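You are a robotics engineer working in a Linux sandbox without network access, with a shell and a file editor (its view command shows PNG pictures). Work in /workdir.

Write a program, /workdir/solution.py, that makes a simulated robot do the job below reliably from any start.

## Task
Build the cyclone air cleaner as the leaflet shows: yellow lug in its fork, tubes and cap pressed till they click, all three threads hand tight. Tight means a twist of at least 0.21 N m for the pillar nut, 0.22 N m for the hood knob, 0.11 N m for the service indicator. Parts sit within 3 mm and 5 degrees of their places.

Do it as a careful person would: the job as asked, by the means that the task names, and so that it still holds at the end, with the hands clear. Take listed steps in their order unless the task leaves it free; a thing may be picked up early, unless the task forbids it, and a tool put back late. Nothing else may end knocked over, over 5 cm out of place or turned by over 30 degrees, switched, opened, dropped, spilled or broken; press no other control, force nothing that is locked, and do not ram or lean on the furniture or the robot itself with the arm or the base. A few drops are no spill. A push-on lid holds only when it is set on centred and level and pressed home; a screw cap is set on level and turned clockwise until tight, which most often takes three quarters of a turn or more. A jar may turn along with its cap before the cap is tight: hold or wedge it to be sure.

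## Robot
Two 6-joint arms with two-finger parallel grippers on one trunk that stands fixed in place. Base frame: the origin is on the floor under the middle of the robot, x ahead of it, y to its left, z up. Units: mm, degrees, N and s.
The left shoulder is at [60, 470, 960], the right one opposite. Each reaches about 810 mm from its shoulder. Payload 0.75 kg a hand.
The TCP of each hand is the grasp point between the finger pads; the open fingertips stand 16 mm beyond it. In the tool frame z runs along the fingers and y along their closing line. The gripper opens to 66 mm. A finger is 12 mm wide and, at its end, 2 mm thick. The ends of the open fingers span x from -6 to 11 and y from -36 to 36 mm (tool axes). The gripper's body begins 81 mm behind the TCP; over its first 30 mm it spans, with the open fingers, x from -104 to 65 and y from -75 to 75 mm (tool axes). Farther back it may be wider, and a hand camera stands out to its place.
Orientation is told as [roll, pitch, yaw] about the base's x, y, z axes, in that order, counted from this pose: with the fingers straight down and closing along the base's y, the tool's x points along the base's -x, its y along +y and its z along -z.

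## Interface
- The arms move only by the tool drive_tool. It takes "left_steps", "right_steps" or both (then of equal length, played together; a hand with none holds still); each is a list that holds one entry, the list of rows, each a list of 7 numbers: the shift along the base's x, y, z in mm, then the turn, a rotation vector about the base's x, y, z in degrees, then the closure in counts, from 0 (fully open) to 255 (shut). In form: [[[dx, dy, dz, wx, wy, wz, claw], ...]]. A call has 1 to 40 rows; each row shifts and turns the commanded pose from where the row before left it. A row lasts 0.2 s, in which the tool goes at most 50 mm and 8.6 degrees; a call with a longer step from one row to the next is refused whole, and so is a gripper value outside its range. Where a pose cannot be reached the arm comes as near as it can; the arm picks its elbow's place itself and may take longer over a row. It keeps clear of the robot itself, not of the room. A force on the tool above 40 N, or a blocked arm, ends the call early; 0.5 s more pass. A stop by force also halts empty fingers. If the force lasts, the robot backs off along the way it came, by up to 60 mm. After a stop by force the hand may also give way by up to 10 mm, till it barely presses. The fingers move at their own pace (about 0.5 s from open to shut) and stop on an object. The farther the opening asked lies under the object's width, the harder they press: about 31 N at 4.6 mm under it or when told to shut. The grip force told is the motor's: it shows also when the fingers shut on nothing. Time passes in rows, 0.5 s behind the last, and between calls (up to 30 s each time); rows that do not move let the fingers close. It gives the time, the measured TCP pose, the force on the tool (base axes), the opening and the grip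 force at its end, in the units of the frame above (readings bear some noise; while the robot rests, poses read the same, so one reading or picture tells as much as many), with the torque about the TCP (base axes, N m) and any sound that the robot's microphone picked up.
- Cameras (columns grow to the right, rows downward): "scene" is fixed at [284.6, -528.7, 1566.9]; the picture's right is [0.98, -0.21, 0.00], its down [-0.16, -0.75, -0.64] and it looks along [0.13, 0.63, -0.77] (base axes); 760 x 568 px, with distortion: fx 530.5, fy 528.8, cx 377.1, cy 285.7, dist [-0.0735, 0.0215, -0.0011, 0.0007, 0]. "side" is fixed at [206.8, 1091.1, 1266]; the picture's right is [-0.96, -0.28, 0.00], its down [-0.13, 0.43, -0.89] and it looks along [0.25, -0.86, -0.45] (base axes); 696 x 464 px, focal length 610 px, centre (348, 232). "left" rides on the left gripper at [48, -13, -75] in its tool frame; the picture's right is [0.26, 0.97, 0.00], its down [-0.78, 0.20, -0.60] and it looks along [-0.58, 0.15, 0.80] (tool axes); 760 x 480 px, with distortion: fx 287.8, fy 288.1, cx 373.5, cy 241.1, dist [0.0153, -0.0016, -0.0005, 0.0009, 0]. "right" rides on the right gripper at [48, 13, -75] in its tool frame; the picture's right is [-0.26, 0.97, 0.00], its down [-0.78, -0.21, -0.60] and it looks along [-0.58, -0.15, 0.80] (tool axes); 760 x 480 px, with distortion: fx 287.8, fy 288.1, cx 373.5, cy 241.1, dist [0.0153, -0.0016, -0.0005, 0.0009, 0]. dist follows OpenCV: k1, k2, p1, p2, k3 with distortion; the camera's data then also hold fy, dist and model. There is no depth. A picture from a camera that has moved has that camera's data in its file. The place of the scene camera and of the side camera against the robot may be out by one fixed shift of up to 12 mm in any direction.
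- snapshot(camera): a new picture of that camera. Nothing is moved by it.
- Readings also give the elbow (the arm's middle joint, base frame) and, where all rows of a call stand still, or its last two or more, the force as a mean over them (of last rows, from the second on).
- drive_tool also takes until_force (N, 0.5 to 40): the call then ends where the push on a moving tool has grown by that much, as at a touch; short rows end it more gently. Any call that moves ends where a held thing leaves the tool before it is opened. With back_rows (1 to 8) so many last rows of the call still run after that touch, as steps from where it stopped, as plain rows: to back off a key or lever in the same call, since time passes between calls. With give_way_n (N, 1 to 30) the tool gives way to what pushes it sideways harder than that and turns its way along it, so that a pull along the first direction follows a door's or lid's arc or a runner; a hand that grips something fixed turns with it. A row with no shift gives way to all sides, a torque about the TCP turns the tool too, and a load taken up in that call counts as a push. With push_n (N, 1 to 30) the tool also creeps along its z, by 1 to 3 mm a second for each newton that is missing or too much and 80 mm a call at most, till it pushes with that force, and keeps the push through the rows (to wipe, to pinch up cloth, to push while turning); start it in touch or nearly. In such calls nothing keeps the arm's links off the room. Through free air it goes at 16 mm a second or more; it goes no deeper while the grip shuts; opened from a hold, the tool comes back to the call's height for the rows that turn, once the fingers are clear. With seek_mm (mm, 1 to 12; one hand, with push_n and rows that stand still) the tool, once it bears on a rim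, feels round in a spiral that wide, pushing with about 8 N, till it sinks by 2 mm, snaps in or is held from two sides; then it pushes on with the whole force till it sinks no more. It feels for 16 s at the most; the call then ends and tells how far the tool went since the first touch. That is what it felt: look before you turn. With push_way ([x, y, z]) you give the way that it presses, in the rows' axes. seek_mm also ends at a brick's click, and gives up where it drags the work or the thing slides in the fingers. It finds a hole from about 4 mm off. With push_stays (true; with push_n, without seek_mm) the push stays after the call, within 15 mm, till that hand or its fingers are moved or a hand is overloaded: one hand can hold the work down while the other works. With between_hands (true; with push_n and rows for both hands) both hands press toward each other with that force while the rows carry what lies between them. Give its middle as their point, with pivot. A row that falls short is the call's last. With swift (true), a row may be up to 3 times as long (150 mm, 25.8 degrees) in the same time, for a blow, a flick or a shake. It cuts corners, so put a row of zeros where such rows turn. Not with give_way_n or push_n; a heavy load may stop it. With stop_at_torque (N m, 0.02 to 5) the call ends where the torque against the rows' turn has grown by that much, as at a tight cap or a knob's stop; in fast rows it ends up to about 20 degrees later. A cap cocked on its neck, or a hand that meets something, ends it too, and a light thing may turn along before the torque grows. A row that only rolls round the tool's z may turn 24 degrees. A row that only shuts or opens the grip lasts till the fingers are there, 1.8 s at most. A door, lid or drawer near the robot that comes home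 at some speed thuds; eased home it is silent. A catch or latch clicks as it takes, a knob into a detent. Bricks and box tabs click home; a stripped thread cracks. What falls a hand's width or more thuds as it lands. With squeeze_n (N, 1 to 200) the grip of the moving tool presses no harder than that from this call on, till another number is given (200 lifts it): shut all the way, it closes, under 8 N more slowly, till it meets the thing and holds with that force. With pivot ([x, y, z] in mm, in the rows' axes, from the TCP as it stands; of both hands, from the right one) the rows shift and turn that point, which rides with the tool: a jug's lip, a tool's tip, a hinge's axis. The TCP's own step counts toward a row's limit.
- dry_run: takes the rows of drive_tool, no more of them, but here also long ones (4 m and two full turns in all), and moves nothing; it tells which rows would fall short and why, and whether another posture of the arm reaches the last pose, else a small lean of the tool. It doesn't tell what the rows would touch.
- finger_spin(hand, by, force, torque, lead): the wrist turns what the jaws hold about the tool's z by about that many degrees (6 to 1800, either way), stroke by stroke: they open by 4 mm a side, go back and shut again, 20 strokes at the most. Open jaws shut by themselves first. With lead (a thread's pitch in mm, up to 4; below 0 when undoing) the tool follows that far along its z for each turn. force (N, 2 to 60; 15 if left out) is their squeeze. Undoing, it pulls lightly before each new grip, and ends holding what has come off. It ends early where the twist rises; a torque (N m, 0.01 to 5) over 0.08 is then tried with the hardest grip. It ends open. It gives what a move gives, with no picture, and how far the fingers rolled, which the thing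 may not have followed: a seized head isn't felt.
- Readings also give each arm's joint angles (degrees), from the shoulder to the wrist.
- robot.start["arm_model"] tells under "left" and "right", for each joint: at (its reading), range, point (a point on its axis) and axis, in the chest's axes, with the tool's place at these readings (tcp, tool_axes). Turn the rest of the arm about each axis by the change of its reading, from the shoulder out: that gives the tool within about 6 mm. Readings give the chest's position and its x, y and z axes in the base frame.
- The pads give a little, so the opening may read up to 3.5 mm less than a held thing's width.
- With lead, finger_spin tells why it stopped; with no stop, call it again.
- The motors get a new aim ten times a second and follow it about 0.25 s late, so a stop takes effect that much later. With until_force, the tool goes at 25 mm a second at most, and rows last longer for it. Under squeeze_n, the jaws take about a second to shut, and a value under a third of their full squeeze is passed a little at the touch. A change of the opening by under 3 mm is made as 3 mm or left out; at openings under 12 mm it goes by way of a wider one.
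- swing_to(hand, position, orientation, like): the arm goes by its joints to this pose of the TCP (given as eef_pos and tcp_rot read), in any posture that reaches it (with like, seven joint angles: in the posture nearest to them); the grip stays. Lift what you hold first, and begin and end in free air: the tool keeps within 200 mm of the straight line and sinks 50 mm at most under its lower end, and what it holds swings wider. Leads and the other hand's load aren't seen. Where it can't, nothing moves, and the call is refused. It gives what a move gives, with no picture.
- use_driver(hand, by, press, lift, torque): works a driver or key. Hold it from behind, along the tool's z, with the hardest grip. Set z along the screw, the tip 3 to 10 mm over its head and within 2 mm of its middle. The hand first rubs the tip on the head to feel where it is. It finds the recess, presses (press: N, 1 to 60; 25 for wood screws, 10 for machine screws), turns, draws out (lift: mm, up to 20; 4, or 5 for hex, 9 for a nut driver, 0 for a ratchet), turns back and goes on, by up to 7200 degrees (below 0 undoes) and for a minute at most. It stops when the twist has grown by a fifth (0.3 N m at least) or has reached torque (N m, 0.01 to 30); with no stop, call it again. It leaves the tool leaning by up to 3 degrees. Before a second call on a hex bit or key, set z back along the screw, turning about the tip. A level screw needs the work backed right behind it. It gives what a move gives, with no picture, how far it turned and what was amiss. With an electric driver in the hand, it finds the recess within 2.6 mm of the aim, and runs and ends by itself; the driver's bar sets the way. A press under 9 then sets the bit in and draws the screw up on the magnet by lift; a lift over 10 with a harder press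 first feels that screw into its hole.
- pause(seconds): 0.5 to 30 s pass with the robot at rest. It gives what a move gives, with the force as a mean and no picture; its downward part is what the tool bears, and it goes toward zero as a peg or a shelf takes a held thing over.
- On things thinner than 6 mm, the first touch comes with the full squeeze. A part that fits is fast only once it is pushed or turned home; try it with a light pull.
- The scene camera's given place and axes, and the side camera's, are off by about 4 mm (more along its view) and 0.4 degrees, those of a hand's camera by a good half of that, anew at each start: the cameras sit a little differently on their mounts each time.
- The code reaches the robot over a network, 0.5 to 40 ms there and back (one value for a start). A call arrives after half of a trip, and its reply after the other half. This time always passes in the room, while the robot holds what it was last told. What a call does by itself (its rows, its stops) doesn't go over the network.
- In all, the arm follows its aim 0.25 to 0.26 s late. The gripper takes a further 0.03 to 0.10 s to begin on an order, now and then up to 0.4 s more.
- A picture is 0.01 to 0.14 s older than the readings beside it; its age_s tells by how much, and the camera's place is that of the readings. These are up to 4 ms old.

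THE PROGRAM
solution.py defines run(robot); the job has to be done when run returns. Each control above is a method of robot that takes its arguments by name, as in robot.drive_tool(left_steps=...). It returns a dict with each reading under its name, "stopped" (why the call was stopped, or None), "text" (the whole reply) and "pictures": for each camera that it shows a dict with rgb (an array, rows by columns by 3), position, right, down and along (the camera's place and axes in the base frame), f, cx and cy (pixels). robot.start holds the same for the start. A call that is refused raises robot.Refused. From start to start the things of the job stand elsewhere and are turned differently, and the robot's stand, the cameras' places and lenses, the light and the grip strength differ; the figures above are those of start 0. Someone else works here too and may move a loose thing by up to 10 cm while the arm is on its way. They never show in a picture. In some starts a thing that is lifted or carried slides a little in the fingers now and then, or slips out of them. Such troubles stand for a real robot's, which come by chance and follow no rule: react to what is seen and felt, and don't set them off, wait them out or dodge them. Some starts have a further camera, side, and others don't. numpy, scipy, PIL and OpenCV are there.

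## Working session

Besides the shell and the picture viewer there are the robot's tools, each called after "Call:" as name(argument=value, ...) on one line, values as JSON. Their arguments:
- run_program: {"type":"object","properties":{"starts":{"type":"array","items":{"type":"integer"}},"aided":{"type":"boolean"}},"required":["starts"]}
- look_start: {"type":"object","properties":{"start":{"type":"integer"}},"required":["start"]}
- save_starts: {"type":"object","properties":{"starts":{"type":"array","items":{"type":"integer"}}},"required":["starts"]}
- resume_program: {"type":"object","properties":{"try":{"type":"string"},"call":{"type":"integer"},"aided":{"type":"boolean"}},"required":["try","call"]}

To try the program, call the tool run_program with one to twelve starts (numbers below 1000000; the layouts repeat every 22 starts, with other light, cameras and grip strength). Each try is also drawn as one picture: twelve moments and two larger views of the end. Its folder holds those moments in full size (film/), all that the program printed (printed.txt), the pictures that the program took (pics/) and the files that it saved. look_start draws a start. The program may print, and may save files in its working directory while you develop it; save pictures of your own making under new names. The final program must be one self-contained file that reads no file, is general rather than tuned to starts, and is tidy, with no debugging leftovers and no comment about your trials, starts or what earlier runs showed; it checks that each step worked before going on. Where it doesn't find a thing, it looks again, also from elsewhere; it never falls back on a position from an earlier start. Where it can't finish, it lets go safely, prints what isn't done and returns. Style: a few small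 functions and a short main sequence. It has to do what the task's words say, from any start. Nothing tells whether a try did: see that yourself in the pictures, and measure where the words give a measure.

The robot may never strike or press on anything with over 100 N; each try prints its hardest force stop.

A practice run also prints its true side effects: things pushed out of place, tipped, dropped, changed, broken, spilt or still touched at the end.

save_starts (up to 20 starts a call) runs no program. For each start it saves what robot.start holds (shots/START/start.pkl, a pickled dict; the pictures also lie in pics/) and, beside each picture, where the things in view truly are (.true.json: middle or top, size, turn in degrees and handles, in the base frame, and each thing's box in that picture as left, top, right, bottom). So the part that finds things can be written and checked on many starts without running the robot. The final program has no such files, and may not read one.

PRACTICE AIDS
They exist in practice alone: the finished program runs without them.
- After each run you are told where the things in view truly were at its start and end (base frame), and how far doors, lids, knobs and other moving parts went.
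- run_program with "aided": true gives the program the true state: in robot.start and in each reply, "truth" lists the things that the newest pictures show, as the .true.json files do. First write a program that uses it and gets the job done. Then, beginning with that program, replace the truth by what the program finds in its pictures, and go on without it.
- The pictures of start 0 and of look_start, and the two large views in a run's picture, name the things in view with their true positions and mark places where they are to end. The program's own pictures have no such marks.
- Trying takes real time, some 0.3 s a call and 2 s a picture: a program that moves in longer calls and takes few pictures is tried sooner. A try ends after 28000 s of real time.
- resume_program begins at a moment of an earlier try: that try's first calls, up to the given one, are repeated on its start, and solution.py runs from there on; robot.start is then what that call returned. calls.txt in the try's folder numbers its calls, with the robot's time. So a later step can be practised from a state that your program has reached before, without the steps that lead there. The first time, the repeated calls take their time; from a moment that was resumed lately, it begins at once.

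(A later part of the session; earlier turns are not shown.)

View /workdir/runs/053_start135/film.png

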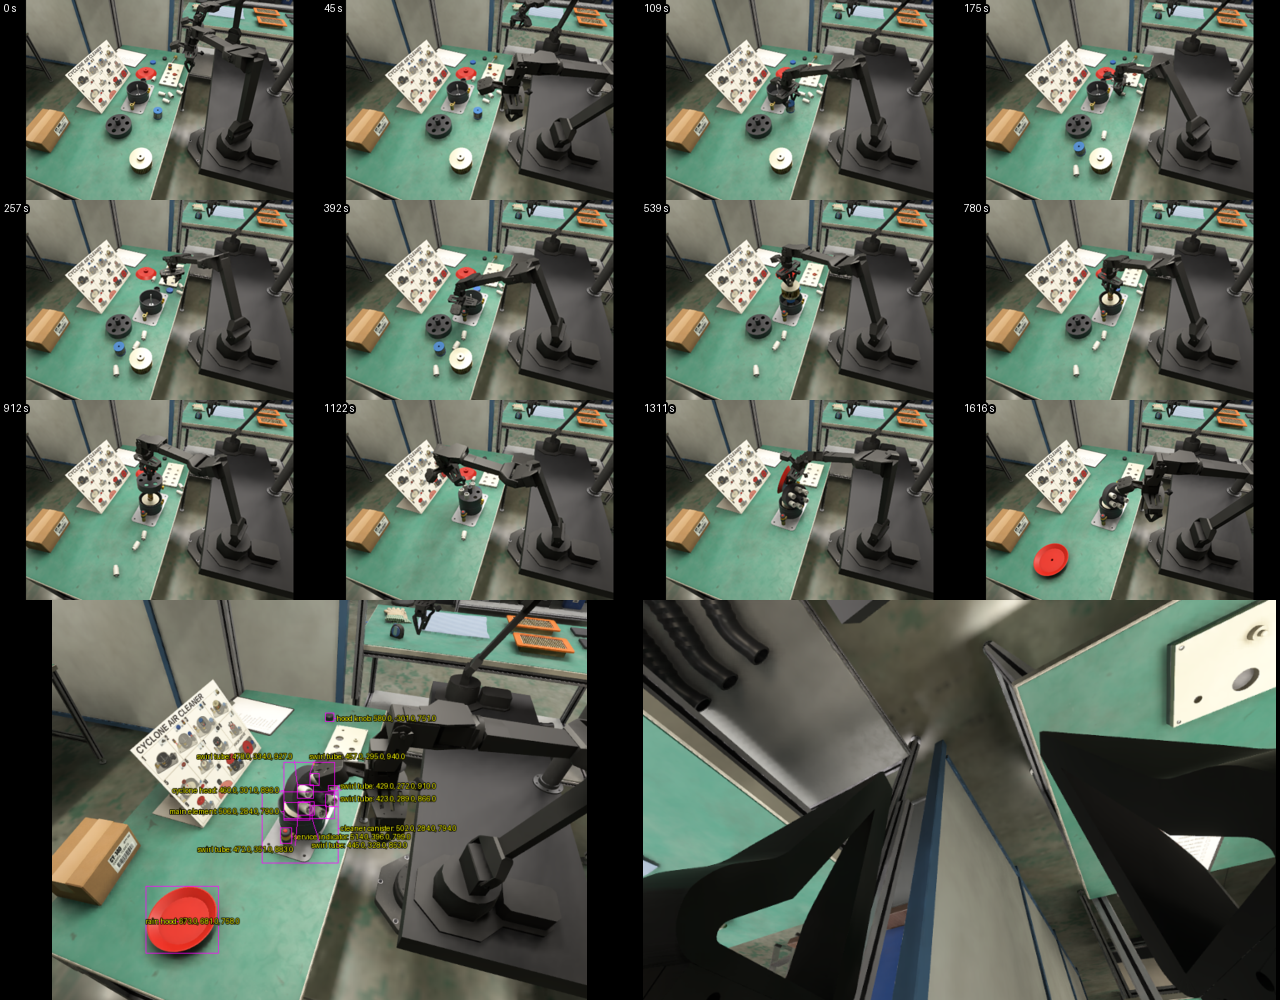

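```bash
cd /workdir/dev; cat src/75_handle* ; cat src/60_bench*
```

```text
# ---------------------------------------------------------------- taking and putting down

def close_on(bench, move):
    """Put the open fingers around a part, off centre if it is cramped, and shut them; tells whether they hold it."""
    arm, part, grip = move.arm, move.part, move.grip
    part.pose = skewed(part, grip, move.skew)
    ways = [(part.pose @ grip @ shift(0, aside, 0), opening(part, grip, move.skew) - less)
            for aside, less in ((0, 0), (-1.5, 0), (1.5, 0), (-3, 0), (3, 0), (0, 5))]
    pose, gap = max(ways, key=lambda way: min(bench.hand_rooms(arm, *way, part).min().round(), 2))
    arm.grip(gap)
    arm.settle(pose @ shift(0, 0, -26), 2.5)
    if part.kind == "washer":
        arm.settle(shift(3 * UP) @ pose, 1.3, step=10)
        arm.glide(shift(-UP) @ pose)
    else:
        arm.settle(pose, 1.3, step=10)
    arm.grip(0, squeeze_n=HOLDS[part.kind].squeeze)
    off = between(inv(grip), inv(arm.pose) @ part.pose)
    note('  gap', arm.gap, 'grasp off', off)  # DEV
    if not (20 < arm.gap < 52 if move.skew else -6 < arm.gap - grip_width(part, grip) < 3):
        part.misses += (pose,)
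        draw_back(arm, opening(part, grip))
        return False
    arm.held, arm.load, arm.taken_at = part, HOLDS[part.kind].weight, pose
    arm.grasp = moved(inv(grip), off * [1, 0, 1, 0, 1, 0])
    return True


def draw_back(arm, gap):
    arm.grip(max(gap, arm.gap + 8))
    arm.held, arm.load = None, 0
    arm.glide(arm.backed_off(arm.pose, 50), 15)
    arm.grip(66)


def let_go(arm):
    arm.held.pose = arm.pose @ arm.grasp
    draw_back(arm, opening(arm.held, inv(arm.grasp)))


def take(bench, move):
    """Have a last look at a part from just over it, and grip it unless it has moved; where that fails, find it anew."""
    arm, part = move.arm, move.part
    pose, hover = skewed(part, move.grip, move.skew) @ move.grip, 35 + part.radius
    corridor = np.array([arm.backed_off(pose, distance) for distance in np.linspace(hover, 135, 6)])
    if part.kind == "nut" and bench.hand_rooms(arm, corridor, 66, part).min() > 8:
        bench.travel(arm, corridor[-1])
        arm.glide(corridor[0], 15)
    else:
        bench.travel(arm, corridor[0])
    views, others = [arm.look()], bench.others(part)
    seen, *flipped = (fit(guess, views, others, (20, 20, 1, 2, 2, 30))
                      for guess in (rightly_turned(part, views, others), *flips(part)))
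    if flipped: note('  flips %.2f' % seen.quality, *['%.2f' % f.quality for f in flipped])  # DEV
    seen = next((other for other in flipped if other.quality > seen.quality + 0.04), seen)
    note('  hover q %.2f' % seen.quality, seen.middle - part.middle, true(part.kind, part.middle))  # DEV
    if seen.quality > 0.15:
        spin = between(part.pose, seen.pose)[3:] @ seen.pose[:3, 2] * (part.kind != "head")
        planned, part.pose = part.pose, seen.pose @ turn("z", -spin)
        if norm(between(planned, part.pose)) > 12:
            return False
        if close_on(bench, move):
            return True
    bench.search(part)
    return False


def check_hand(bench, arm, view):
    """See how the part really sits in the fingers, as it was taken or slid; returns how well it is seen."""
    part = arm.held
    part.pose = rightly_turned(Part(part.kind, view.tool @ arm.grasp), [view], bench.others(part)).pose
    tipping = 0.2 if part.kind == "washer" else 8
    firm, slid = (fit(part, [view], bench.others(part), spread, view.tool[:3, :3], reaches) for spread, reaches in (
        ((0.7, 0.2, 0.3, 0.2, 0.5, 0.2), (3, 2, 1, 1)), ((4, 0.3, 3, 0.3, tipping, 0.3), (8, 5, 3, 2, 1, 1))))
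    seen = slid if slid.quality > 1.1 * firm.quality + 0.03 else firm
    note('in hand q %.2f %.2f' % (firm.quality, slid.quality), *[between(arm.grasp, inv(view.tool) @ s.pose) for s in (firm, slid)], tell(seen), true(part.kind, seen.middle))  # DEV
    if seen.quality > 0.12:
        part.pose, arm.grasp = seen.pose, inv(view.tool) @ seen.pose
    return seen.quality


def check_way_up(bench, arm, view, quality):
    """Make sure that the held part would not be seen much better the other way up."""
    for guess in flips(arm.held):
        seen = fit(guess, [view], bench.others(arm.held), (4, 0.3, 3, 0.3, 8, 0.3), view.tool[:3, :3])
        note('  flip in hand %.2f %.2f' % (quality, seen.quality))  # DEV
        if seen.quality > quality + 0.12:
            arm.grasp = inv(view.tool) @ seen.pose
            raise Trouble(f"the {arm.held.kind} is held the wrong way up")


def way_inland(bench, arm):
    """For a held part near the bench's edge: a free way up and away from that edge, as its first and last tool pose."""
    ways = apply(SPINS[::2], [(45, 0, 50), (70, 0, 50), (95, 0, 50)]).reshape(-1, 3)
    gains = bench.inland(arm.held.middle + ways).clip(max=140) - bench.inland(arm.held.middle)
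    for k in np.argsort(norm(ways, axis=1) / 10 - gains):
        poses = shift(np.linspace(28 * UP, ways[k], 10)) @ arm.pose
        if gains[k] > 20 and np.isfinite(strain(arm, poses)[1]).all() and bench.rooms(arm, poses).min() > 7:
            note('  inland', ways[k], 'gain %.0f' % gains[k])  # DEV
            return poses[0], poses[-1]
    return ()


def lift(bench, arm):
    """Lift the held part: off the pillar if it is on it, and so that it is carried over the bench, not along its edge."""
    place = (arm.pose @ arm.grasp - bench.part("canister").pose)[:3, 3]
    if norm(place[:2]) < 25:
        return arm.glide(forward(arm.side, arm.raised(arm.q, max(215 - place[2], 0))), 10)
    for pose in way_inland(bench, arm) or [forward(arm.side, arm.raised(arm.q, 50))]:
        arm.glide(pose, 10)


def bring(bench, arm, pose):
    """Lift the held part, carry it to a little over a pose, and look."""
    lift(bench, arm)
    bench.travel(arm, forward(arm.side, arm.raised(inverse(arm.side, pose @ inv(arm.grasp))[0], 25)))
    view = arm.look()
    check_way_up(bench, arm, view, check_hand(bench, arm, view))
    return view


def set_down(bench, arm, goal):
    bring(bench, arm, shift(10 * UP) @ goal)
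    arm.settle(shift(8 * UP) @ goal @ inv(arm.grasp), 2)
    arm.glide(shift(-UP) @ goal @ inv(arm.grasp), 4)
    note('  down', between(goal, arm.pose @ arm.grasp), arm.force)  # DEV
    let_go(arm)


def park(bench, move):
    """Set a part down where it is easier to take."""
    note('PARK', tell(move.part), move.arm.name, 'cost %.1f lean %.0f skew %d ends %d' % (move.cost, tilt(move.grip @ DOWN), move.skew, abs(move.grip[2, 1]) > .5), move.goal[:3, 3], 'tilt %.0f' % tilt(move.goal))  # DEV
    if take(bench, move):
        set_down(bench, move.arm, move.goal)


# ---------------------------------------------------------------- the bench: what is where, and how to get around it

CORNERS = (210, -560), (900, 880)
# Survey poses: a point, and the tool's lean, roll and sway there.
SURVEY = {
    "left": [(320, 680, 950, 15, -135, -15), (430, 180, 1090, 15, -135, 25), (300, 540, 1070, 0, -95, 15),
             (470, 470, 1050, -20, -70, 5), (230, 600, 1130, -10, -10, -25), (270, 210, 1070, -10, 25, 10),
             (470, 410, 1020, 30, 90, -25), (560, 280, 1040, 10, 100, -20), (250, 310, 1070, 25, 125, -5),
             (530, 590, 1110, 30, 140, 15)],
    "right": [(460, -410, 1110, -10, 135, 20), (520, -120, 980, 25, 140, -10), (360, -400, 1000, 15, 110, -10),
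              (460, -370, 960, 20, 50, 20), (450, -330, 1110, -5, 40, -20), (240, -360, 1130, 0, -10, 5),
              (440, -160, 1070, 10, -65, 25), (270, -210, 1080, 30, -55, -10), (450, -370, 1020, 25, -135, 25),
              (430, -10, 940, 30, -135, -5)]}


@cache
def hand_points(gap):
    """Points on the fingers, and points on the gripper's body and wrist, in the tool frame."""
    fingers = []
    for z in (16, 10, 3, -6, -18, -32, -48, -64):
        low, high, inner, outer = (np.interp(-z, -FINGER[:, 0], column) for column in FINGER[:, 1:].T)
        across = np.array([inner, outer]) + gap / 2
        fingers.append(grid(np.linspace(low, high, 3), np.r_[across, -across], [z]))
    body = [grid(np.linspace(-104, 65, 8), np.linspace(-75, 75, 7), [-81]),
            grid(np.linspace(-112, 65, 5), (-75, 0, 75), (-115, -150)), grid((-35, 35), (-35, 35), (-190, -230))]
    return np.vstack(fingers), np.vstack(body)


def strain(arm, poses):
    """Joint angles for tool poses, and how awkward each posture is: infinitely so where it is out of reach."""
    q, possible = inverse(arm.side, poses)
    cost = (2 * ramp(q[..., 2], 60, 25) ** 2 + (q[..., 3] / 80) ** 2 + 0.3 * (q[..., 5] / 120) ** 2
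            + ramp(q[..., 4], 40, 14) + ramp(q[..., 4], 100, 116)
            + 4 * ramp(q[..., 1], 60, 69) + 2 * ramp(q[..., 2], 130, 150) + 2 * ramp(abs(q[..., 5]), 145, 164))
    return q, np.where(possible, cost, np.inf)


class Bench:
    """Both arms and all that they have seen."""

    def __init__(self, robot):
        self.arms = self.left, self.right = Arm(robot, "left"), Arm(robot, "right")
        self.parts, self.fitted, self.reserved, self.steps = [], [], [], STEPS

    def go_home(self, arm):
        self.travel(arm, forward(arm.side, arm.home))

    def tour(self):
        """Pictures of the whole bench from both hands; poses too near to a known part are left out."""
        views = []
        for arm in self.arms:
            for *point, lean, roll, sway in SURVEY[arm.name]:
                pose = outward(arm.side, point, lean, roll, sway)
                with suppress(Trouble):
                    if not self.parts or self.hand_rooms(arm, pose, arm.gap).min() > 25:
                        self.travel(arm, pose)
                        views.append(arm.look())
        return views

    def survey(self):
        """Calibrate the arms and find all parts; those that are not clearly seen count as lost."""
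        views = self.tour()
        pairs, corners = matches(views), CORNERS
        self.level = calibrate(self.arms, views, pairs)
        self.chart = Chart(views, self.level, *corners)
        for kind in SHAPES:
            if kind == "cap":
                self.level = sharpen(self.arms, views, pairs, self.parts, self.level)
                self.chart = Chart(views, self.level, *corners)
            count = 6 if kind == "tube" else 1
            unseen = [placed(kind, (480, 0, self.level - 200)) for _ in range(count)]
            self.parts += (self.chart.find(kind, self.parts, count) + unseen)[:count]
        self.map_out()
        self.find_lug(views)
        for part in self.parts:
            part.quality *= part.quality > 0.3

    def map_out(self):
        """Note the stretch of bench that the parts stand on, in the rack's axes, and how high the things behind may be."""
        rims = np.vstack([part.rims for part in self.parts if part.quality > 0.38])
        self.area = np.quantile(apply(inv(self.part("rack").pose), rims)[:, :2], (0, 1), axis=0) + [(0, 0), (0, 70)]
        behind = self.chart.cells[..., 0] > rims[:, 0].min() + 110
        depth = CELL * cv2.distanceTransform(self.chart.clutter(self.parts) * behind, cv2.DIST_L2, 3)
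        self.skyline = np.where(depth > 0, np.minimum(6 + 2.2 * depth, 290), 0) * np.maximum.accumulate(self.chart.bench, 0)

    def find_lug(self, views):
        """The head looks much the same every sixth of a turn: take the turn that has yellow where the lug should be."""
        head = self.part("head")
        votes = lug_votes(head, views, self.others(head))
        note('lug', votes)  # DEV
        if np.diff(np.sort(votes))[-1] < 0.8:
            with suppress(Trouble):
                votes += lug_votes(head, self.look_at(head, 4, 230), self.others(head))
        head.pose = head.pose @ turn("z", 60 * votes.argmax())

    def part(self, kind):
        return next((part for part in self.parts if part.kind == kind), None)

    def others(self, *parts):
        return [part for part in self.parts if part not in parts]

    @property
    def relay(self):
        """The spot on the rack that both hands reach."""
        return apply(self.part("rack").pose, (0, 70, 18))[0]

    @property
    def assembly(self):
        return [self.part("canister"), *self.fitted]

    def touches_assembly(self, part):
        return any(member.kind != part.kind and member.distance(part.rims).min() < 12 for member in self.assembly)

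    def loose(self):
        return [part for part in self.others(*self.fitted) if part.kind in HOLDS]

    @contextmanager
    def keeping_clear(self, shapes):
        """Meanwhile nothing is set down where these shapes are."""
        before, self.reserved = self.reserved, self.reserved + shapes
        try:
            yield
        finally:
            self.reserved = before

    def move_assembly(self, part, pose):
        change = moved(part.pose, between(part.pose, pose) * [1, 1, 0, 0, 0, part.kind != "hood"]) @ inv(part.pose)
        for member in self.assembly:
            member.pose = change @ member.pose

    def follow(self, part, views, quality):
        """Where a part of the assembly is seen well enough, move the whole assembly to where that part is seen."""
        spread = (20, 20, 0.3, 0.01, 0.01, 10 if part.kind in ("canister", "head") else 0.01)
        seen = fit(part, views, self.others(part), spread)
        note('  follow', part.kind, 'q %.2f' % seen.quality, between(part.pose, seen.pose)[[0, 1, 5]])  # DEV
        if seen.quality > quality:
            self.move_assembly(part, seen.pose)
        return seen.quality > quality

    def room(self, points, *ignored, limit=50):
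        """How far points are from the parts, the clutter and the robot's stand, up to a limit."""
        flat = points.reshape(-1, 3)
        skyline = self.chart.at(self.skyline, flat)
        room = np.where(skyline > 0, (flat[:, 2] - self.level - skyline) / 2, limit).clip(max=limit)
        room = np.minimum(room, np.maximum(flat[:, 0] - 205, flat[:, 2] - 840))
        low, high = flat.min(0), flat.max(0)
        for part in self.others(*ignored):
            middle = part.middle
            if norm(middle - middle.clip(low, high)) < part.size + limit:
                near = np.flatnonzero(np.square(flat - middle) @ np.ones(3) < np.square(part.size + room.clip(0)))
                room[near] = np.minimum(room[near], part.distance(flat[near]))
        return room.reshape(points.shape[:-1])

    def hand_rooms(self, arm, poses, gap, *ignored, limit=30):
        """The room that the fingers, the hand and the forearm each have in these poses; fingertips may touch the bench."""
        fingers, body = (apply(poses, points) for points in hand_points(round(gap)))
        wrist = apply(poses, [(0, 0, -HAND)])
        forearm = wrist + unit(shoulder(arm.side) + 100 * UP - wrist) * np.arange(40, 200, 30)[:, None]
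        rooms = [self.room(points, *ignored, limit=limit + margin).min(-1) - margin
                 for points, margin in ((fingers, 0), (body, 8), (forearm, 40))]
        return np.array([*rooms, 8 * (fingers[..., 2].min(-1) - self.level + 1), body[..., 2].min(-1) - self.level - 4])

    def rooms(self, arm, poses):
        """The room that the arm has in these poses, and the room of what it holds."""
        rooms = self.hand_rooms(arm, poses, arm.gap, arm.held)
        if arm.held:
            load = apply(poses @ arm.grasp, Part(arm.held.kind, np.eye(4)).rims[::3])
            rooms = np.vstack([rooms, self.room(load, arm.held).min(-1), load[..., 2].min(-1) - self.level])
        return rooms

    def inland(self, points):
        """How far points are from the bench's edge."""
        return self.chart.at(CELL * cv2.distanceTransform(self.chart.bench, cv2.DIST_L2, 5), points)

    def travel(self, arm, pose):
        """Swing to a pose, by way of higher ones where something is in the way; the other arm goes home first."""
        other = self.right if arm is self.left else self.left
        if abs(other.q - other.home).max() > 10 and not np.allclose(pose, forward(arm.side, arm.home)):
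            self.go_home(other)
        ends, routes = (arm.q, inverse(arm.side, pose)[0]), []
        if not self.parts:
            return arm.swing(ends[1])
        for rises in sorted(itertools.product((0, 50, 110, 180, 260), repeat=2), key=sum):
            stops = [ends[0], *(arm.raised(q, rise) for q, rise in zip(ends, rises) if rise), ends[1]]
            poses = forward(arm.side, np.vstack([np.linspace(a, b, int(abs(a - b).max() / 2.5) + 6)
                                                 for a, b in itertools.pairwise(stops)]))
            rooms = self.rooms(arm, poses)
            away = norm(poses[:, None, :3, 3] - poses[[0, -1], :3, 3], axis=-1)
            wanted = np.minimum(rooms[:, None, [0, -1]] - 4 + 0.15 * away, 28).min(-1)
            routes.append((((rooms - wanted) / (8 + wanted.clip(0))).min(), stops))
            if routes[-1][0] > -0.1:
                break
        spare, stops = max(routes, key=lambda route: route[0])
        if spare < -0.9:
            raise Trouble("there is no free way for the arm")
        for q in stops[1:]:
            arm.swing(q)

    def viewpoints(self, arm, part, distance):
        """Tool poses that show a part above the fingers from this far, their costs and their sight lines."""
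        turns = grid((-20, 0, 20, 40, 55), range(-150, 151, 30), (-25, 0, 25))
        focus = apply(arm.mount, distance * unit(np.array([0, -0.38, 1])))[0]
        poses = outward(arm.side, part.middle, *turns.T) @ shift(-focus)
        q, cost = strain(arm, poses)
        q, poses, cost = q[cost < 9], poses[cost < 9], cost[cost < 9]
        eyes = (poses @ arm.mount)[:, :3, 3]
        sight = unit(part.middle - eyes)
        top = part.middle + UP * abs(part.pose[2, 2]) * part.height / 2
        hidden = cast(self.others(part), eyes, unit(top - eyes))[0] < norm(top - eyes, axis=1) - 5
        cost += 4 * hidden + 3 * (1 + sight[:, 2]) + abs(q - arm.q).max(1) / 200
        return poses, np.where(self.hand_rooms(arm, poses, arm.gap).min(0) > 18, cost, np.inf), sight

    def look_at(self, part, count, distance, arm=None):
        """Pictures of a part from several sides, by default with the nearer arm."""
        arm = arm or min(self.arms, key=lambda arm: norm(part.middle - shoulder(arm.side)))
        options = [self.viewpoints(arm, part, distance + more) for more in (0, 60, 140)]
        poses, cost, sight = map(np.concatenate, zip(*[(p, c + 1.5 * k, s) for k, (p, c, s) in enumerate(options)]))
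        views = []
        for _ in range(count + 3):
            if len(views) < count and np.isfinite(cost).any():
                best = cost.argmin()
                cost = cost + 5 * ramp(norm(sight - sight[best], axis=1), 0.8, 0)
                with suppress(Trouble):
                    self.travel(arm, poses[best])
                    views.append(arm.look())
        if not views:
            raise Trouble(f"the {part.kind} is out of the cameras' reach")
        return views

    def surface(self, place, *ignored):
        """The height of whatever is topmost at a place."""
        return self.level + max(400 - cast(self.others(*ignored), [(*place, self.level + 400)], -UP)[0][0], 0)

    def spot(self, part, views, corners):
        """The best fit of a part: within these corners of the bench, on top of the assembly, or askew where it was left."""
        chart, others = Chart(views, self.level, *corners, self.chart), self.others(part)
        found = chart.find(part.kind, others)
        if part.kind == "tube" and not any(seen.quality > 0.38 for seen in found):
            found += chart.choose(tubes_on(self.part("rack"), views, others), others)
        stud = self.part("canister").middle[:2]
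        deck = self.surface(stud + (30, 0), part)
        if deck > self.level + 30 and part.kind in HOLDS:
            found += Chart(views, deck, stud - 150, stud + 150, self.chart).find(part.kind, others)
            found = [seen for seen in found if seen.middle[2] < deck or norm(seen.middle[:2] - stud) < 80]
        left = fit(part, best_views(views, part, others), others, (10, 10, 10, 15, 15, 15))
        left.quality -= 0.03
        found = [seen for seen in found if seen.quality > 0.3 or not self.touches_assembly(seen)]
        return max([*found, left if left.quality > 0.37 else Part(part.kind, part.pose)], key=lambda seen: seen.quality)

    def search_assembly(self, part):
        """Find the assembly anew by one of its large parts, which is tried from places all around."""
        views, steps = self.look_at(part, 3, 290, self.left), range(-100, 101, 20)

        def seen(pose):
            members = {member: Part(member.kind, pose @ inv(part.pose) @ member.pose) for member in self.assembly}
            return fit(members.pop(part), views, [*members.values()], (20, 20, 0.3, 0.01, 0.01, 3), reaches=(12, 7, 3, 1))

        best = max((seen(seen(pose).pose) for pose in shift(grid(steps, steps, [0])) @ part.pose), key=lambda at: at.quality)
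        if best.quality < 0.18:
            raise Trouble(f"the {part.kind} is nowhere to be seen")
        part.quality = best.quality
        self.move_assembly(part, best.pose)

    def search(self, part):
        """Find a part that is not where it was thought to be: nearby, or else anywhere on the bench."""
        if self.fitted and part in self.assembly:
            return self.search_assembly(part)
        place, reach = part.middle[:2], 125 + part.size
        views = self.look_at(placed("washer", (*place, self.surface(place, part) + 15)), 4, 300)
        seen = self.spot(part, views, (place - reach, place + reach))
        note('SEARCH', tell(seen), true(part.kind, seen.middle))  # DEV
        if seen.quality < 0.34:
            views += self.tour()
            seen = self.spot(part, views, CORNERS)
            note('SEARCH ALL', tell(seen))  # DEV
        part.quality = 0
        if seen.quality < 0.18:
            raise Trouble(f"the {part.kind} is nowhere to be seen")
        part.pose, part.quality = seen.pose, seen.quality
        if part.kind == "head":
            self.find_lug(views)
```

```bash
cd /workdir/dev; cat src/80_job* ; cat src/77_fetch*
```

```text
# ---------------------------------------------------------------- fitting the parts

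@dataclass
class Thread:
    """Its length, its pitch, and the twist that counts as tight (N m)."""
    length: float
    pitch: float
    tight: float


@dataclass
class Step:
    """A part's seat over the canister's foot, the height from which it is lowered into it, how far the hand may lean
    meanwhile, and the part by which the seat is found."""
    kind: str
    at: tuple
    above: float
    lean: float
    base: str = "canister"
    clicks: bool = False
    thread: Thread = None

    def seat(self, bench):
        canister = bench.part("canister")
        base = next((part for part in bench.fitted if part.kind == self.base), canister).pose
        return shift(*base[:2, 3], canister.pose[2, 3]) @ turn("z", bearing(base[:, 0])) @ shift(self.at)


STEPS = [Step("cap", (110.5, 0, 50.5), 16, 45, clicks=True),
         Step("indicator", (-112.5, 0, 40), 12, 90, thread=Thread(4, 1, 0.11)),
         Step("safety element", (0, 0, 7.5), 108, 30),
         Step("main element", (0, 0, 7.5), 108, 30),
         Step("washer", (0, 0, 92), 22, 38),
         Step("nut", (0, 0, 104.5), 17, 0, thread=Thread(7.5, 1.25, 0.21)),
         Step("head", (0, 0, 78), 132, 30),
         *(Step("tube", (*at, 114), 18, 90, "head", clicks=True) for at in TUBE_HOLES),
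         Step("hood", (0, 0, 155), 55, 30, "head"),
         Step("knob", (0, 0, 198.3), 17, 0, "hood", thread=Thread(7, 1.25, 0.22))]
# Where to try a part that catches on something: shifts in x and y, and a turn.
SEEK = [(0, 0, 0), (-0.7, 0.4, 2.5), (-1.5, 0, -2.5), (0, 1.5, 5), (0, -1.5, -5), (1.5, 0, 0),
        (-2, -2, -2.5), (-2, 2, 2.5), (2, 2, 7.5), (2, -2, -7.5), (-3.5, 0, 0), (3.5, 0, 0), (0, 3.5, 0), (0, -3.5, 0)]


def order_tubes(bench):
    """Fill the head's holes from the farthest to the nearest, so that the hand need not reach over fitted tubes."""
    eye = apply(inv(bench.part("canister").pose), shoulder(bench.left.side))[0]
    bench.steps = sorted(STEPS, key=lambda step: (list(HOLDS).index(step.kind), -norm(step.at - eye)))


def lower(arm, goal, above):
    """Lower the held part until something bears it; returns its height over the goal."""
    arm.settle(shift(above * UP) @ goal @ inv(arm.grasp))
    for wanted in np.arange(above - 4, -13, -4):
        went = arm.glide(shift(wanted * UP) @ goal @ inv(arm.grasp), 4)
        height = (arm.pose @ arm.grasp - goal)[2, 3]
        if not went or (arm.force[2] > 6.5 and height > wanted + 1.5) or (wanted < -2 and height > wanted + 3):
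            break
    note('  lowered', between(goal, arm.pose @ arm.grasp), 'wanted %.0f' % wanted, arm.force, arm.gap)  # DEV
    if height < -5:
        raise Trouble(f"the {arm.held.kind} missed its seat")
    return height


def press_home(arm):
    """Press down harder and harder; tells whether it clicked."""
    height = arm.pose[2, 3]
    for force in range(14, 57, 6):
        if "snap" in arm.heard or arm.force[2] > 31 or arm.pose[2, 3] < height - 5:
            break
        arm.press(force)
    note('  pressed', force, arm.force, '%.1f' % (arm.pose[2, 3] - height), arm.heard)  # DEV
    arm.swing(arm.q)
    return "snap" in arm.heard


def poke(bench, part):
    """Press a part home with the tips of the shut fingers; tells whether it clicked."""
    arm = bench.left
    poses = shift(part.pose[:3, 3] + part.height * UP) @ SPINS @ DOWN @ shift(-PAD[0], 0, -FINGER[0, 0])
    pose = poses[pose_cost(bench, arm, poses, 0, part).argmin()]
    arm.grip(0)
    bench.travel(arm, shift(30 * UP) @ pose)
    arm.settle(shift(6 * UP) @ pose)
    for depth in (3, 7, 11):
        if arm.force[2] < 5:
            arm.glide(shift(-depth * UP) @ pose, 3)
    clicked = press_home(arm)
    arm.glide(shift(40 * UP) @ pose, 10)
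    arm.grip(66)
    return clicked


def catches(arm):
    """Give the held part a first turn, and tell by a light pull whether its thread has caught."""
    arm.roll(min(arm.q[5] + 160, 240))
    height = arm.pose[2, 3]
    arm.press(-14)
    caught = arm.pose[2, 3] < height + 2.5
    note('  catch %.1f' % (arm.pose[2, 3] - height), arm.force)  # DEV
    arm.swing(arm.q)
    return caught


def has_gone_in(bench, step, height):
    """Whether the lowered part is down in its seat: the head with its lug in the fork, a nut with its thread caught."""
    arm = bench.left
    if height > (5.5 if step.thread or step.kind == "tube" else 3.5):
        return False
    if step.kind == "head":
        check_hand(bench, arm, arm.look())
        return abs(between(step.seat(bench), arm.held.pose)[5]) < 8
    return step.lean > 0 or catches(arm)


def insert(bench, step, goal):
    """Carry the held part to its seat and set it in; where it catches on something, try a little to the side."""
    arm, base, above, doubts = bench.left, bench.part(step.base), step.above, 0
    goal = inv(step.seat(bench)) @ goal
    view = bring(bench, arm, shift(above * UP) @ step.seat(bench) @ goal)
    for tries, quality in ((SEEK[:6], 0.42), (SEEK, 0.25)):
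        bench.follow(base, [view], quality)
        for x, y, yaw in tries:
            height = lower(arm, shift(x, y, 0) @ step.seat(bench) @ goal @ turn("z", yaw), above)
            if has_gone_in(bench, step, height):
                return
            above = min(height + 6, step.above + 10)
            arm.glide(shift(6 * UP) @ arm.pose)
            doubts += check_hand(bench, arm, arm.look()) < 0.25 or arm.gap < 12
            if doubts > 3:
                raise Trouble(f"the {step.kind} has shifted in the fingers")
    raise Trouble(f"the {step.kind} does not go in")


def regrip(bench, part):
    """Wind the wrist back over a part on its thread, look where exactly it is, and grip it without leaning on it."""
    arm, grip = bench.left, shift(UP) @ pinch(part.kind, 0)
    grip = SPINS[abs(inverse(arm.side, part.pose @ SPINS @ grip)[0][:, 5] - 155).argmin()] @ grip
    arm.grip(opening(part, grip) + 4)
    if norm(arm.pose[:3, 3] - (part.pose @ grip)[:3, 3]) > 15:
        bench.travel(arm, shift(45 * UP) @ part.pose @ grip)
    arm.swing(inverse(arm.side, shift(7 * UP) @ part.pose @ grip)[0])
    if not bench.follow(part, [arm.look()], 0.2):
        raise Trouble(f"the {part.kind} is not under the hand")
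    arm.settle(part.pose @ grip, 1.3, 10)
    arm.grip(0, squeeze_n=200)
    if abs(arm.gap - grip_width(part, grip)) > 6:
        raise Trouble(f"the {part.kind} is not between the fingers")
    arm.swing(arm.q)


def is_tight(twists, thread):
    """Whether the last twists show a firm stop, or a lasting one that has taken well over the twist asked for."""
    return twists[-1] > 0.4 or (min(twists[-8:]) > 0.12 and max(twists[-8:]) > thread.tight + 0.08)


def screw(bench, part, step):
    """Turn a part clockwise, stroke by stroke, until it stands still under more than the twist that is asked for."""
    arm, thread, twists = bench.left, step.thread, [0]
    for _ in range(22):
        regrip(bench, part)
        wound, first = arm.q[5], len(twists)
        while arm.q[5] > -140 and sum(twist > 0.12 for twist in twists[first:]) < 10:
            if not arm.roll(8 if max(twists[-2:]) > 0.1 else 24):
                break
            twists.append(arm.twist)
            if is_tight(twists, thread):
                note('  tight', *['%d' % (100 * t) for t in twists[first:]], arm.force, arm.gap, arm.heard)  # DEV
                part.pose[2, 3] = step.seat(bench)[2, 3] - thread.length
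                return draw_back(arm, HOLDS[part.kind].width + 15)
        note('  stroke', *['%d' % (100 * t) for t in twists[first:]], arm.force, arm.gap, arm.heard, true(part.kind, part.middle))  # DEV
        sunk = thread.pitch * (wound - arm.q[5]) / 360
        part.pose[2, 3] = max(part.pose[2, 3] - sunk, step.seat(bench)[2, 3] - thread.length)
    raise Trouble(f"the {part.kind} does not get tight")


def has_clicked(bench, step):
    return step.clicks and "snap" in bench.left.heard


def is_seated(bench, part, step):
    """Look at the assembly, and tell whether the part sits in its place, as far down its thread as it was turned."""
    sunk = np.clip((step.seat(bench) - part.pose)[2, 3], 0, step.thread.length if step.thread else 0)
    believed, part.pose = part.pose, shift(-sunk * UP) @ step.seat(bench)
    for count in (2, 4):
        views, others = bench.look_at(part, count, 180 + part.size, bench.left), bench.others(part)
        bench.follow(bench.part(step.base), views, 0.25)
        part.pose = shift(-sunk * UP) @ step.seat(bench)
        guesses = [rightly_turned(part, views, others)]
        if step.clicks and not has_clicked(bench, step):
            guesses += look_alikes(Part(part.kind, shift(12 * UP) @ part.pose))
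        seen = max((fit(guess, views, others, (4, 4, 1, 0.3, 0.3, 4), reaches=(5, 3, 2, 1)) for guess in guesses),
                   key=lambda fitted: fitted.quality)
        off = between(part.pose, seen.pose)
        note('SEATED?', tell(seen), off, true(part.kind, seen.middle))  # DEV
        if seen.quality > 0.25 and norm(off[:2]) < 8 and off[2] < 4 and abs(off[5]) < 8:
            part.pose, part.quality = moved(part.pose, off * [1, 1, 0, 0, 0, 1]), seen.quality
            return True
    if not has_clicked(bench, step):
        part.pose, part.quality = (seen.pose, seen.quality) if seen.quality > 0.45 else (believed, 0)
    return has_clicked(bench, step)


def place(bench, step):
    """Fetch a part and set it in. If it won't go in, its seat may have moved; if it slips, it may be in all the same."""
    arm, move = bench.left, fetch(bench, step)
    arm.heard = ""
    try:
        insert(bench, step, move.goal)
        if step.clicks:
            press_home(arm)
        let_go(arm)
    except Trouble as trouble:
        if arm.held:
            bench.part(step.base).quality = 0
        if arm.held or norm((move.part.pose - step.seat(bench))[:2, 3]) > 30:
            raise
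        print(f"Looking: {trouble}.")
    bench.fitted.append(move.part)


def fasten(bench, part, step):
    """Press a part in its place till it clicks, or screw it tight."""
    if step.clicks and not has_clicked(bench, step) and not poke(bench, part):
        raise Trouble(f"the {step.kind} has not clicked")
    if step.thread:
        screw(bench, part, step)
        if not is_seated(bench, part, step):
            raise Trouble(f"the {step.kind} is not screwed down")


def build(bench, number):
    """Do a step of the leaflet, going on from where an earlier attempt has left its part."""
    step = bench.steps[number]
    if len(bench.fitted) == number:
        place(bench, step)
    part = bench.fitted[number]
    if not is_seated(bench, part, step):
        bench.fitted.remove(part)
        raise Trouble(f"the {step.kind} is not in its place")
    fasten(bench, part, step)


def free_hands(bench):
    for arm in bench.arms:
        if arm.held:
            put_aside(bench, arm)
        elif arm.claw:
            draw_back(arm, arm.gap + 12)


def persist(action, bench, *arguments):
    """Do something; after trouble, free the hands, find what was lost and try again. Tells whether it got done."""
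    for _ in range(7):
        try:
            free_hands(bench)
            for part in bench.parts:
                if not part.quality:
                    bench.search(part)
            action(bench, *arguments)
            return True
        except Trouble as trouble:
            print(f"Trouble: {trouble}.")
            note('TROUBLE', trouble)  # DEV
    return False


def run(robot):
    bench, undone = Bench(robot), []
    bench.survey()
    persist(pull_closer, bench)
    order_tubes(bench)
    persist(gather, bench)
    for number, step in enumerate(bench.steps):
        if len(bench.fitted) < number or not persist(build, bench, number):
            undone.append(step.kind)
    with suppress(Trouble):
        free_hands(bench)
    for arm in bench.arms:
        with suppress(Trouble):
            bench.go_home(arm)
    print(f"Not done: {', '.join(undone)}." if undone else "The air cleaner is built.")


def put_aside(bench, arm):
    """Set the held part down on a free spot, or else where it was taken."""
    part, grip = arm.held, inv(arm.grasp)
    goals, costs = resting_places(bench, part)
    goals = (goals[:, None] @ SPINS[::3]).reshape(-1, 4, 4)
    costs = pose_cost(bench, arm, goals @ grip, opening(part, grip), part) + np.repeat(costs, len(SPINS[::3]))
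    set_down(bench, arm, goals[costs.argmin()] if np.isfinite(costs).any() else arm.taken_at @ arm.grasp)


def lies_on(upper, lower):
    return upper.middle[2] > lower.middle[2] + 4 and np.isfinite(cast([lower], upper.rims, -UP)[0]).mean() > 0.15


def obstacles(bench, part, move):
    """The parts that lie on this one, that keep the hand from it, or that leave no room to hand it over."""
    near = [other for other in bench.loose() if other is not part]
    near.sort(key=lambda other: other.distance(part.middle))
    yield from (other for other in near if lies_on(other, part))
    cost = taking_costs(bench, part).min()
    if cost > 12:
        yield from (other for other in near[:3] if taking_costs(bench, part, other).min() + 7 < cost)
    if move.cost > cost + 20:
        yield from sorted((other for other in near if other.distance(bench.relay) < 40 + part.radius),
                          key=lambda other: other.distance(bench.relay))


def make_way(bench, part, move=None, waiting=()):
    """Move a part to a handier place, or first what stands in the way of that; tells whether there was such a move."""
    move = move or parking_move(bench, part, for_long=True)
    for obstacle in obstacles(bench, part, move) if len(waiting) < 2 else ():
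        for clearing in ("hood", "cap") if obstacle not in waiting else ():
            with bench.keeping_clear([Part(clearing, shift(*part.middle[:2], bench.level))]):
                if make_way(bench, obstacle, waiting=(*waiting, part)):
                    return True
    if np.isfinite(move.cost):
        park(bench, move)
    return np.isfinite(move.cost)


def fetch(bench, step):
    """Get a part for this step into the left hand, gripped so that it can be fitted; returns the move."""
    for attempt in range(10):
        parts = [part for part in bench.loose() if part.kind == step.kind]
        parts.sort(key=lambda part: norm(part.middle - shoulder(bench.left.side)))
        move = min(Move() if any(lies_on(other, part) for other in bench.loose()) else fitting_move(bench, part, step)
                   for part in parts[:3])
        note('FETCH', tell(move.part or parts[0]), 'cost %.1f' % move.cost, 'lean %.0f' % tilt(move.grip @ DOWN) if move.arm else '')  # DEV
        if move.cost > 8 + attempt and not move.cost < (detour := parking_move(bench, parts[0])).cost + attempt:
            if not make_way(bench, parts[0], detour):
                bench.search(parts[0])
        elif take(bench, move):
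            return move
    raise Trouble(f"the {step.kind} can't be picked up")


def gather(bench):
    """Move the parts that the cleaner, once it has grown tall, would keep the hands from."""
    tower = [Part(step.kind, step.seat(bench)) for step in STEPS]
    for part in 5 * [part for part in bench.loose() if part.kind in ("tube", "hood", "knob")]:
        bench.parts += tower
        cost = taking_costs(bench, part).min()
        cut_off = cost > 5 and cost > taking_costs(bench, part, *tower).min() + 5
        bench.parts = bench.others(*tower)
        if cut_off:
            make_way(bench, part)


# ---------------------------------------------------------------- drawing the canister within reach

def misplacement(bench, poses):
    """By how much the canister's stud, port or outlet is too far off for the left hand to work on from straight above,
    or too near to where that hand has to lean to reach a part behind it."""
    spots = (apply(poses, [(0, 0, 0), (-112.5, 0, 0), (110.5, 0, 0)]) - shoulder(-1))[..., :2]
    excess = norm(spots, axis=-1) - [500, 560, 580]
    for part in bench.loose():
        way = (part.middle - shoulder(-1))[:2]
        if norm(way) > 650 and part.middle[1] > 20 and part.height < 50:
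            excess = np.maximum(excess, [175, 130, 130] - norm(spots - way + 70 * unit(way), axis=-1))
    return excess.max(-1).clip(0)


def in_the_way(bench, path):
    """The things that the canister's plate would run into on its way through these poses."""
    swept = apply(path[1:], grid(np.linspace(-140, 140, 24), np.linspace(-75, 75, 14), [8])).reshape(-1, 3)
    return [part for part in bench.others(bench.part("canister")) if part.distance(swept).min() < 6]


def best_pull(bench):
    """The cheapest way to slide the canister by its rim: the tool's first and last pose, and the canister's poses."""
    canister, best = bench.part("canister"), (np.inf,)
    for heading in range(60, 240, 10):
        way = turn("z", heading)[:3, 0]
        path = shift(np.outer(range(0, 260, 10), way)) @ canister.pose
        path = path[:misplacement(bench, path[1:]).argmin() + 2]
        cost = len(path) / 6 + misplacement(bench, path[-1]) / 3
        cost += sum(99 if part.kind == "rack" else part.size / 25 for part in in_the_way(bench, path))
        for spin, sway in itertools.product((-90, 90), (0, 10, 20)):
            grip = (shift(canister.pose[:3, 3] + 68 * way + 72 * UP) @ turn("z", heading) @ turn("y", sway)
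                    @ turn("z", spin) @ DOWN @ shift(-PAD))
            ends = path[[0, -1]] @ inv(canister.pose) @ grip
            total = cost + sway / 5 + strain(bench.left, ends)[1].sum()
            if total < best[0] and canister.distance(apply(grip, hand_points(26)[0])).min() > 6:
                best = total, ends, path
    if len(best) == 1:
        raise Trouble("the canister is out of reach")
    note('PULL cost %.1f' % best[0], best[2][-1, :2, 3] - canister.pose[:2, 3], 'sway %.0f' % tilt(best[1][0] @ DOWN), [p.kind for p in in_the_way(bench, best[2])])  # DEV
    return best[1:]


def pull(bench, start, end):
    """Pinch the canister's rim, slide it, and look where it has got to."""
    arm, canister = bench.left, bench.part("canister")
    bench.travel(arm, arm.backed_off(start, 55))
    planned = canister.middle
    if not bench.follow(canister, [arm.look()], 0.3):
        return bench.search(canister)
    start = shift(canister.middle - planned) @ start
    arm.grip(26)
    arm.settle(start @ shift(0, 0, -25), 2)
    arm.settle(start, 2, 10)
    arm.grip(0)
    arm.glide(end, 5)
    canister.pose = shift((arm.pose - start)[:3, 3] * [1, 1, 0]) @ canister.pose
    arm.swing(arm.q)
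    draw_back(arm, 26)
    if not bench.follow(canister, bench.look_at(canister, 2, 260, arm), 0.35):
        bench.search(canister)


def pull_closer(bench):
    """Clear the way, and slide the canister to where the left hand can work on it."""
    canister = bench.part("canister")
    for _ in range(4):
        if misplacement(bench, canister.pose) < 15:
            break
        ends, path = best_pull(bench)
        with bench.keeping_clear([Part("canister", pose) for pose in path[::-3]]):
            for _ in range(12):
                if not any(make_way(bench, part) for part in in_the_way(bench, path) if part.kind in HOLDS):
                    break
        pull(bench, *ends)
```

```bash
cd /workdir/dev; export OMP_NUM_THREADS=1 OPENBLAS_NUM_THREADS=1; cat pics.py | head -40; python pics.py 053_135 1102 1111 1120 1131 1148 1163
```

```text
"""pics.py run list | pics.py run n n n ... : sheet of the program's own pictures"""
import glob,cv2,numpy as np,os,json,sys
d='/workdir/runs/'+sys.argv[1].replace('_','_start')
n=lambda f:int(os.path.basename(f).split('_')[0])
fs=sorted(glob.glob(d+'/pics/*.png'),key=n)
if sys.argv[2]=='list':
    for f in fs:
        if int(sys.argv[3])<=n(f)<=int(sys.argv[4]):
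            j=f[:-4]+'.json';print(n(f),f.split('_')[-1][0],np.round(json.load(open(j)).get('position',0)).astype(int) if os.path.exists(j) else '',end='; ')
else:
    ims=[]
    for k in sys.argv[2:]:
        f=next(f for f in fs if n(f)>=int(k));im=cv2.resize(cv2.imread(f),(494,312),interpolation=cv2.INTER_AREA);cv2.putText(im,os.path.basename(f),(5,20),0,0.6,(0,255,255),2);ims.append(im)
    while len(ims)%3: ims.append(0*ims[0])
    cv2.imwrite('/workdir/v/a.png',np.vstack([np.hstack(ims[i:i+3]) for i in range(0,len(ims),3)]))
```

View /workdir/v/a.png

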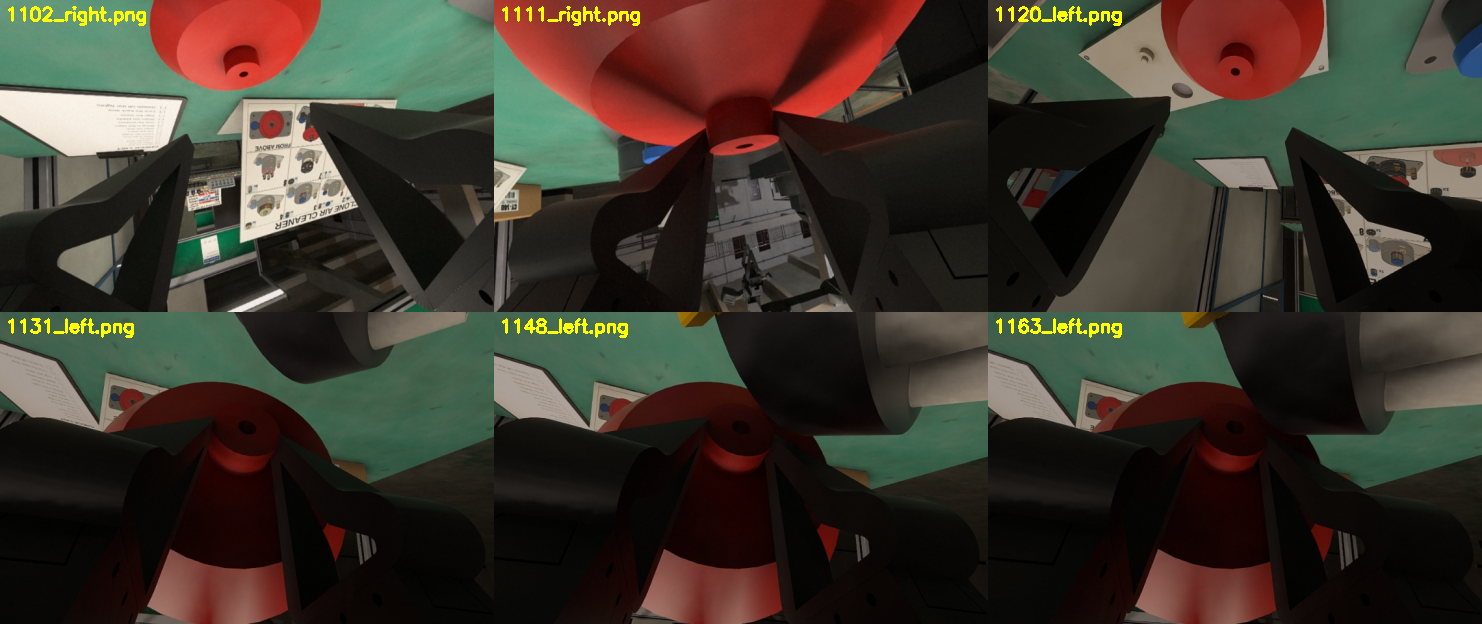

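```bash
cd /workdir/runs; ls 053_start135 | head; wc -l 053_start135/calls.txt; grep -n "snapshot" 053_start135/calls.txt | wc -l; cd /workdir/dev; python pics.py 053_135 list 1095 1200; echo; ls /workdir/runs/053_start135/pics | wc -l; tail -5 /workdir/runs/053_start135/calls.txt | cut -c1-300
```

```text
calls.txt
film
film.png
pics
printed.txt
solution.py
1186 053_start135/calls.txt
139
1095 l [ 439  241 1077]; 1098 l [ 466  395 1054]; 1102 r [ 510 -148  892]; 1111 r [ 504 -137  869]; 1120 l [350  34 945]; 1131 l [ 436  250 1050]; 1148 l [ 438  249 1001]; 1163 l [ 435  246 1008]; 1172 l [ 433  253 1005]; 1184 l [ 436  244 1007]; 1190 l [598 571 867]; 1198 l [ 360  270 1102]; 
286
1182 1582.2 s swing_to
1183 1583.2 s pause
1184 1583.2 s snapshot
1185 1615.5 s swing_to
1186 1616.2 s swing_to
```

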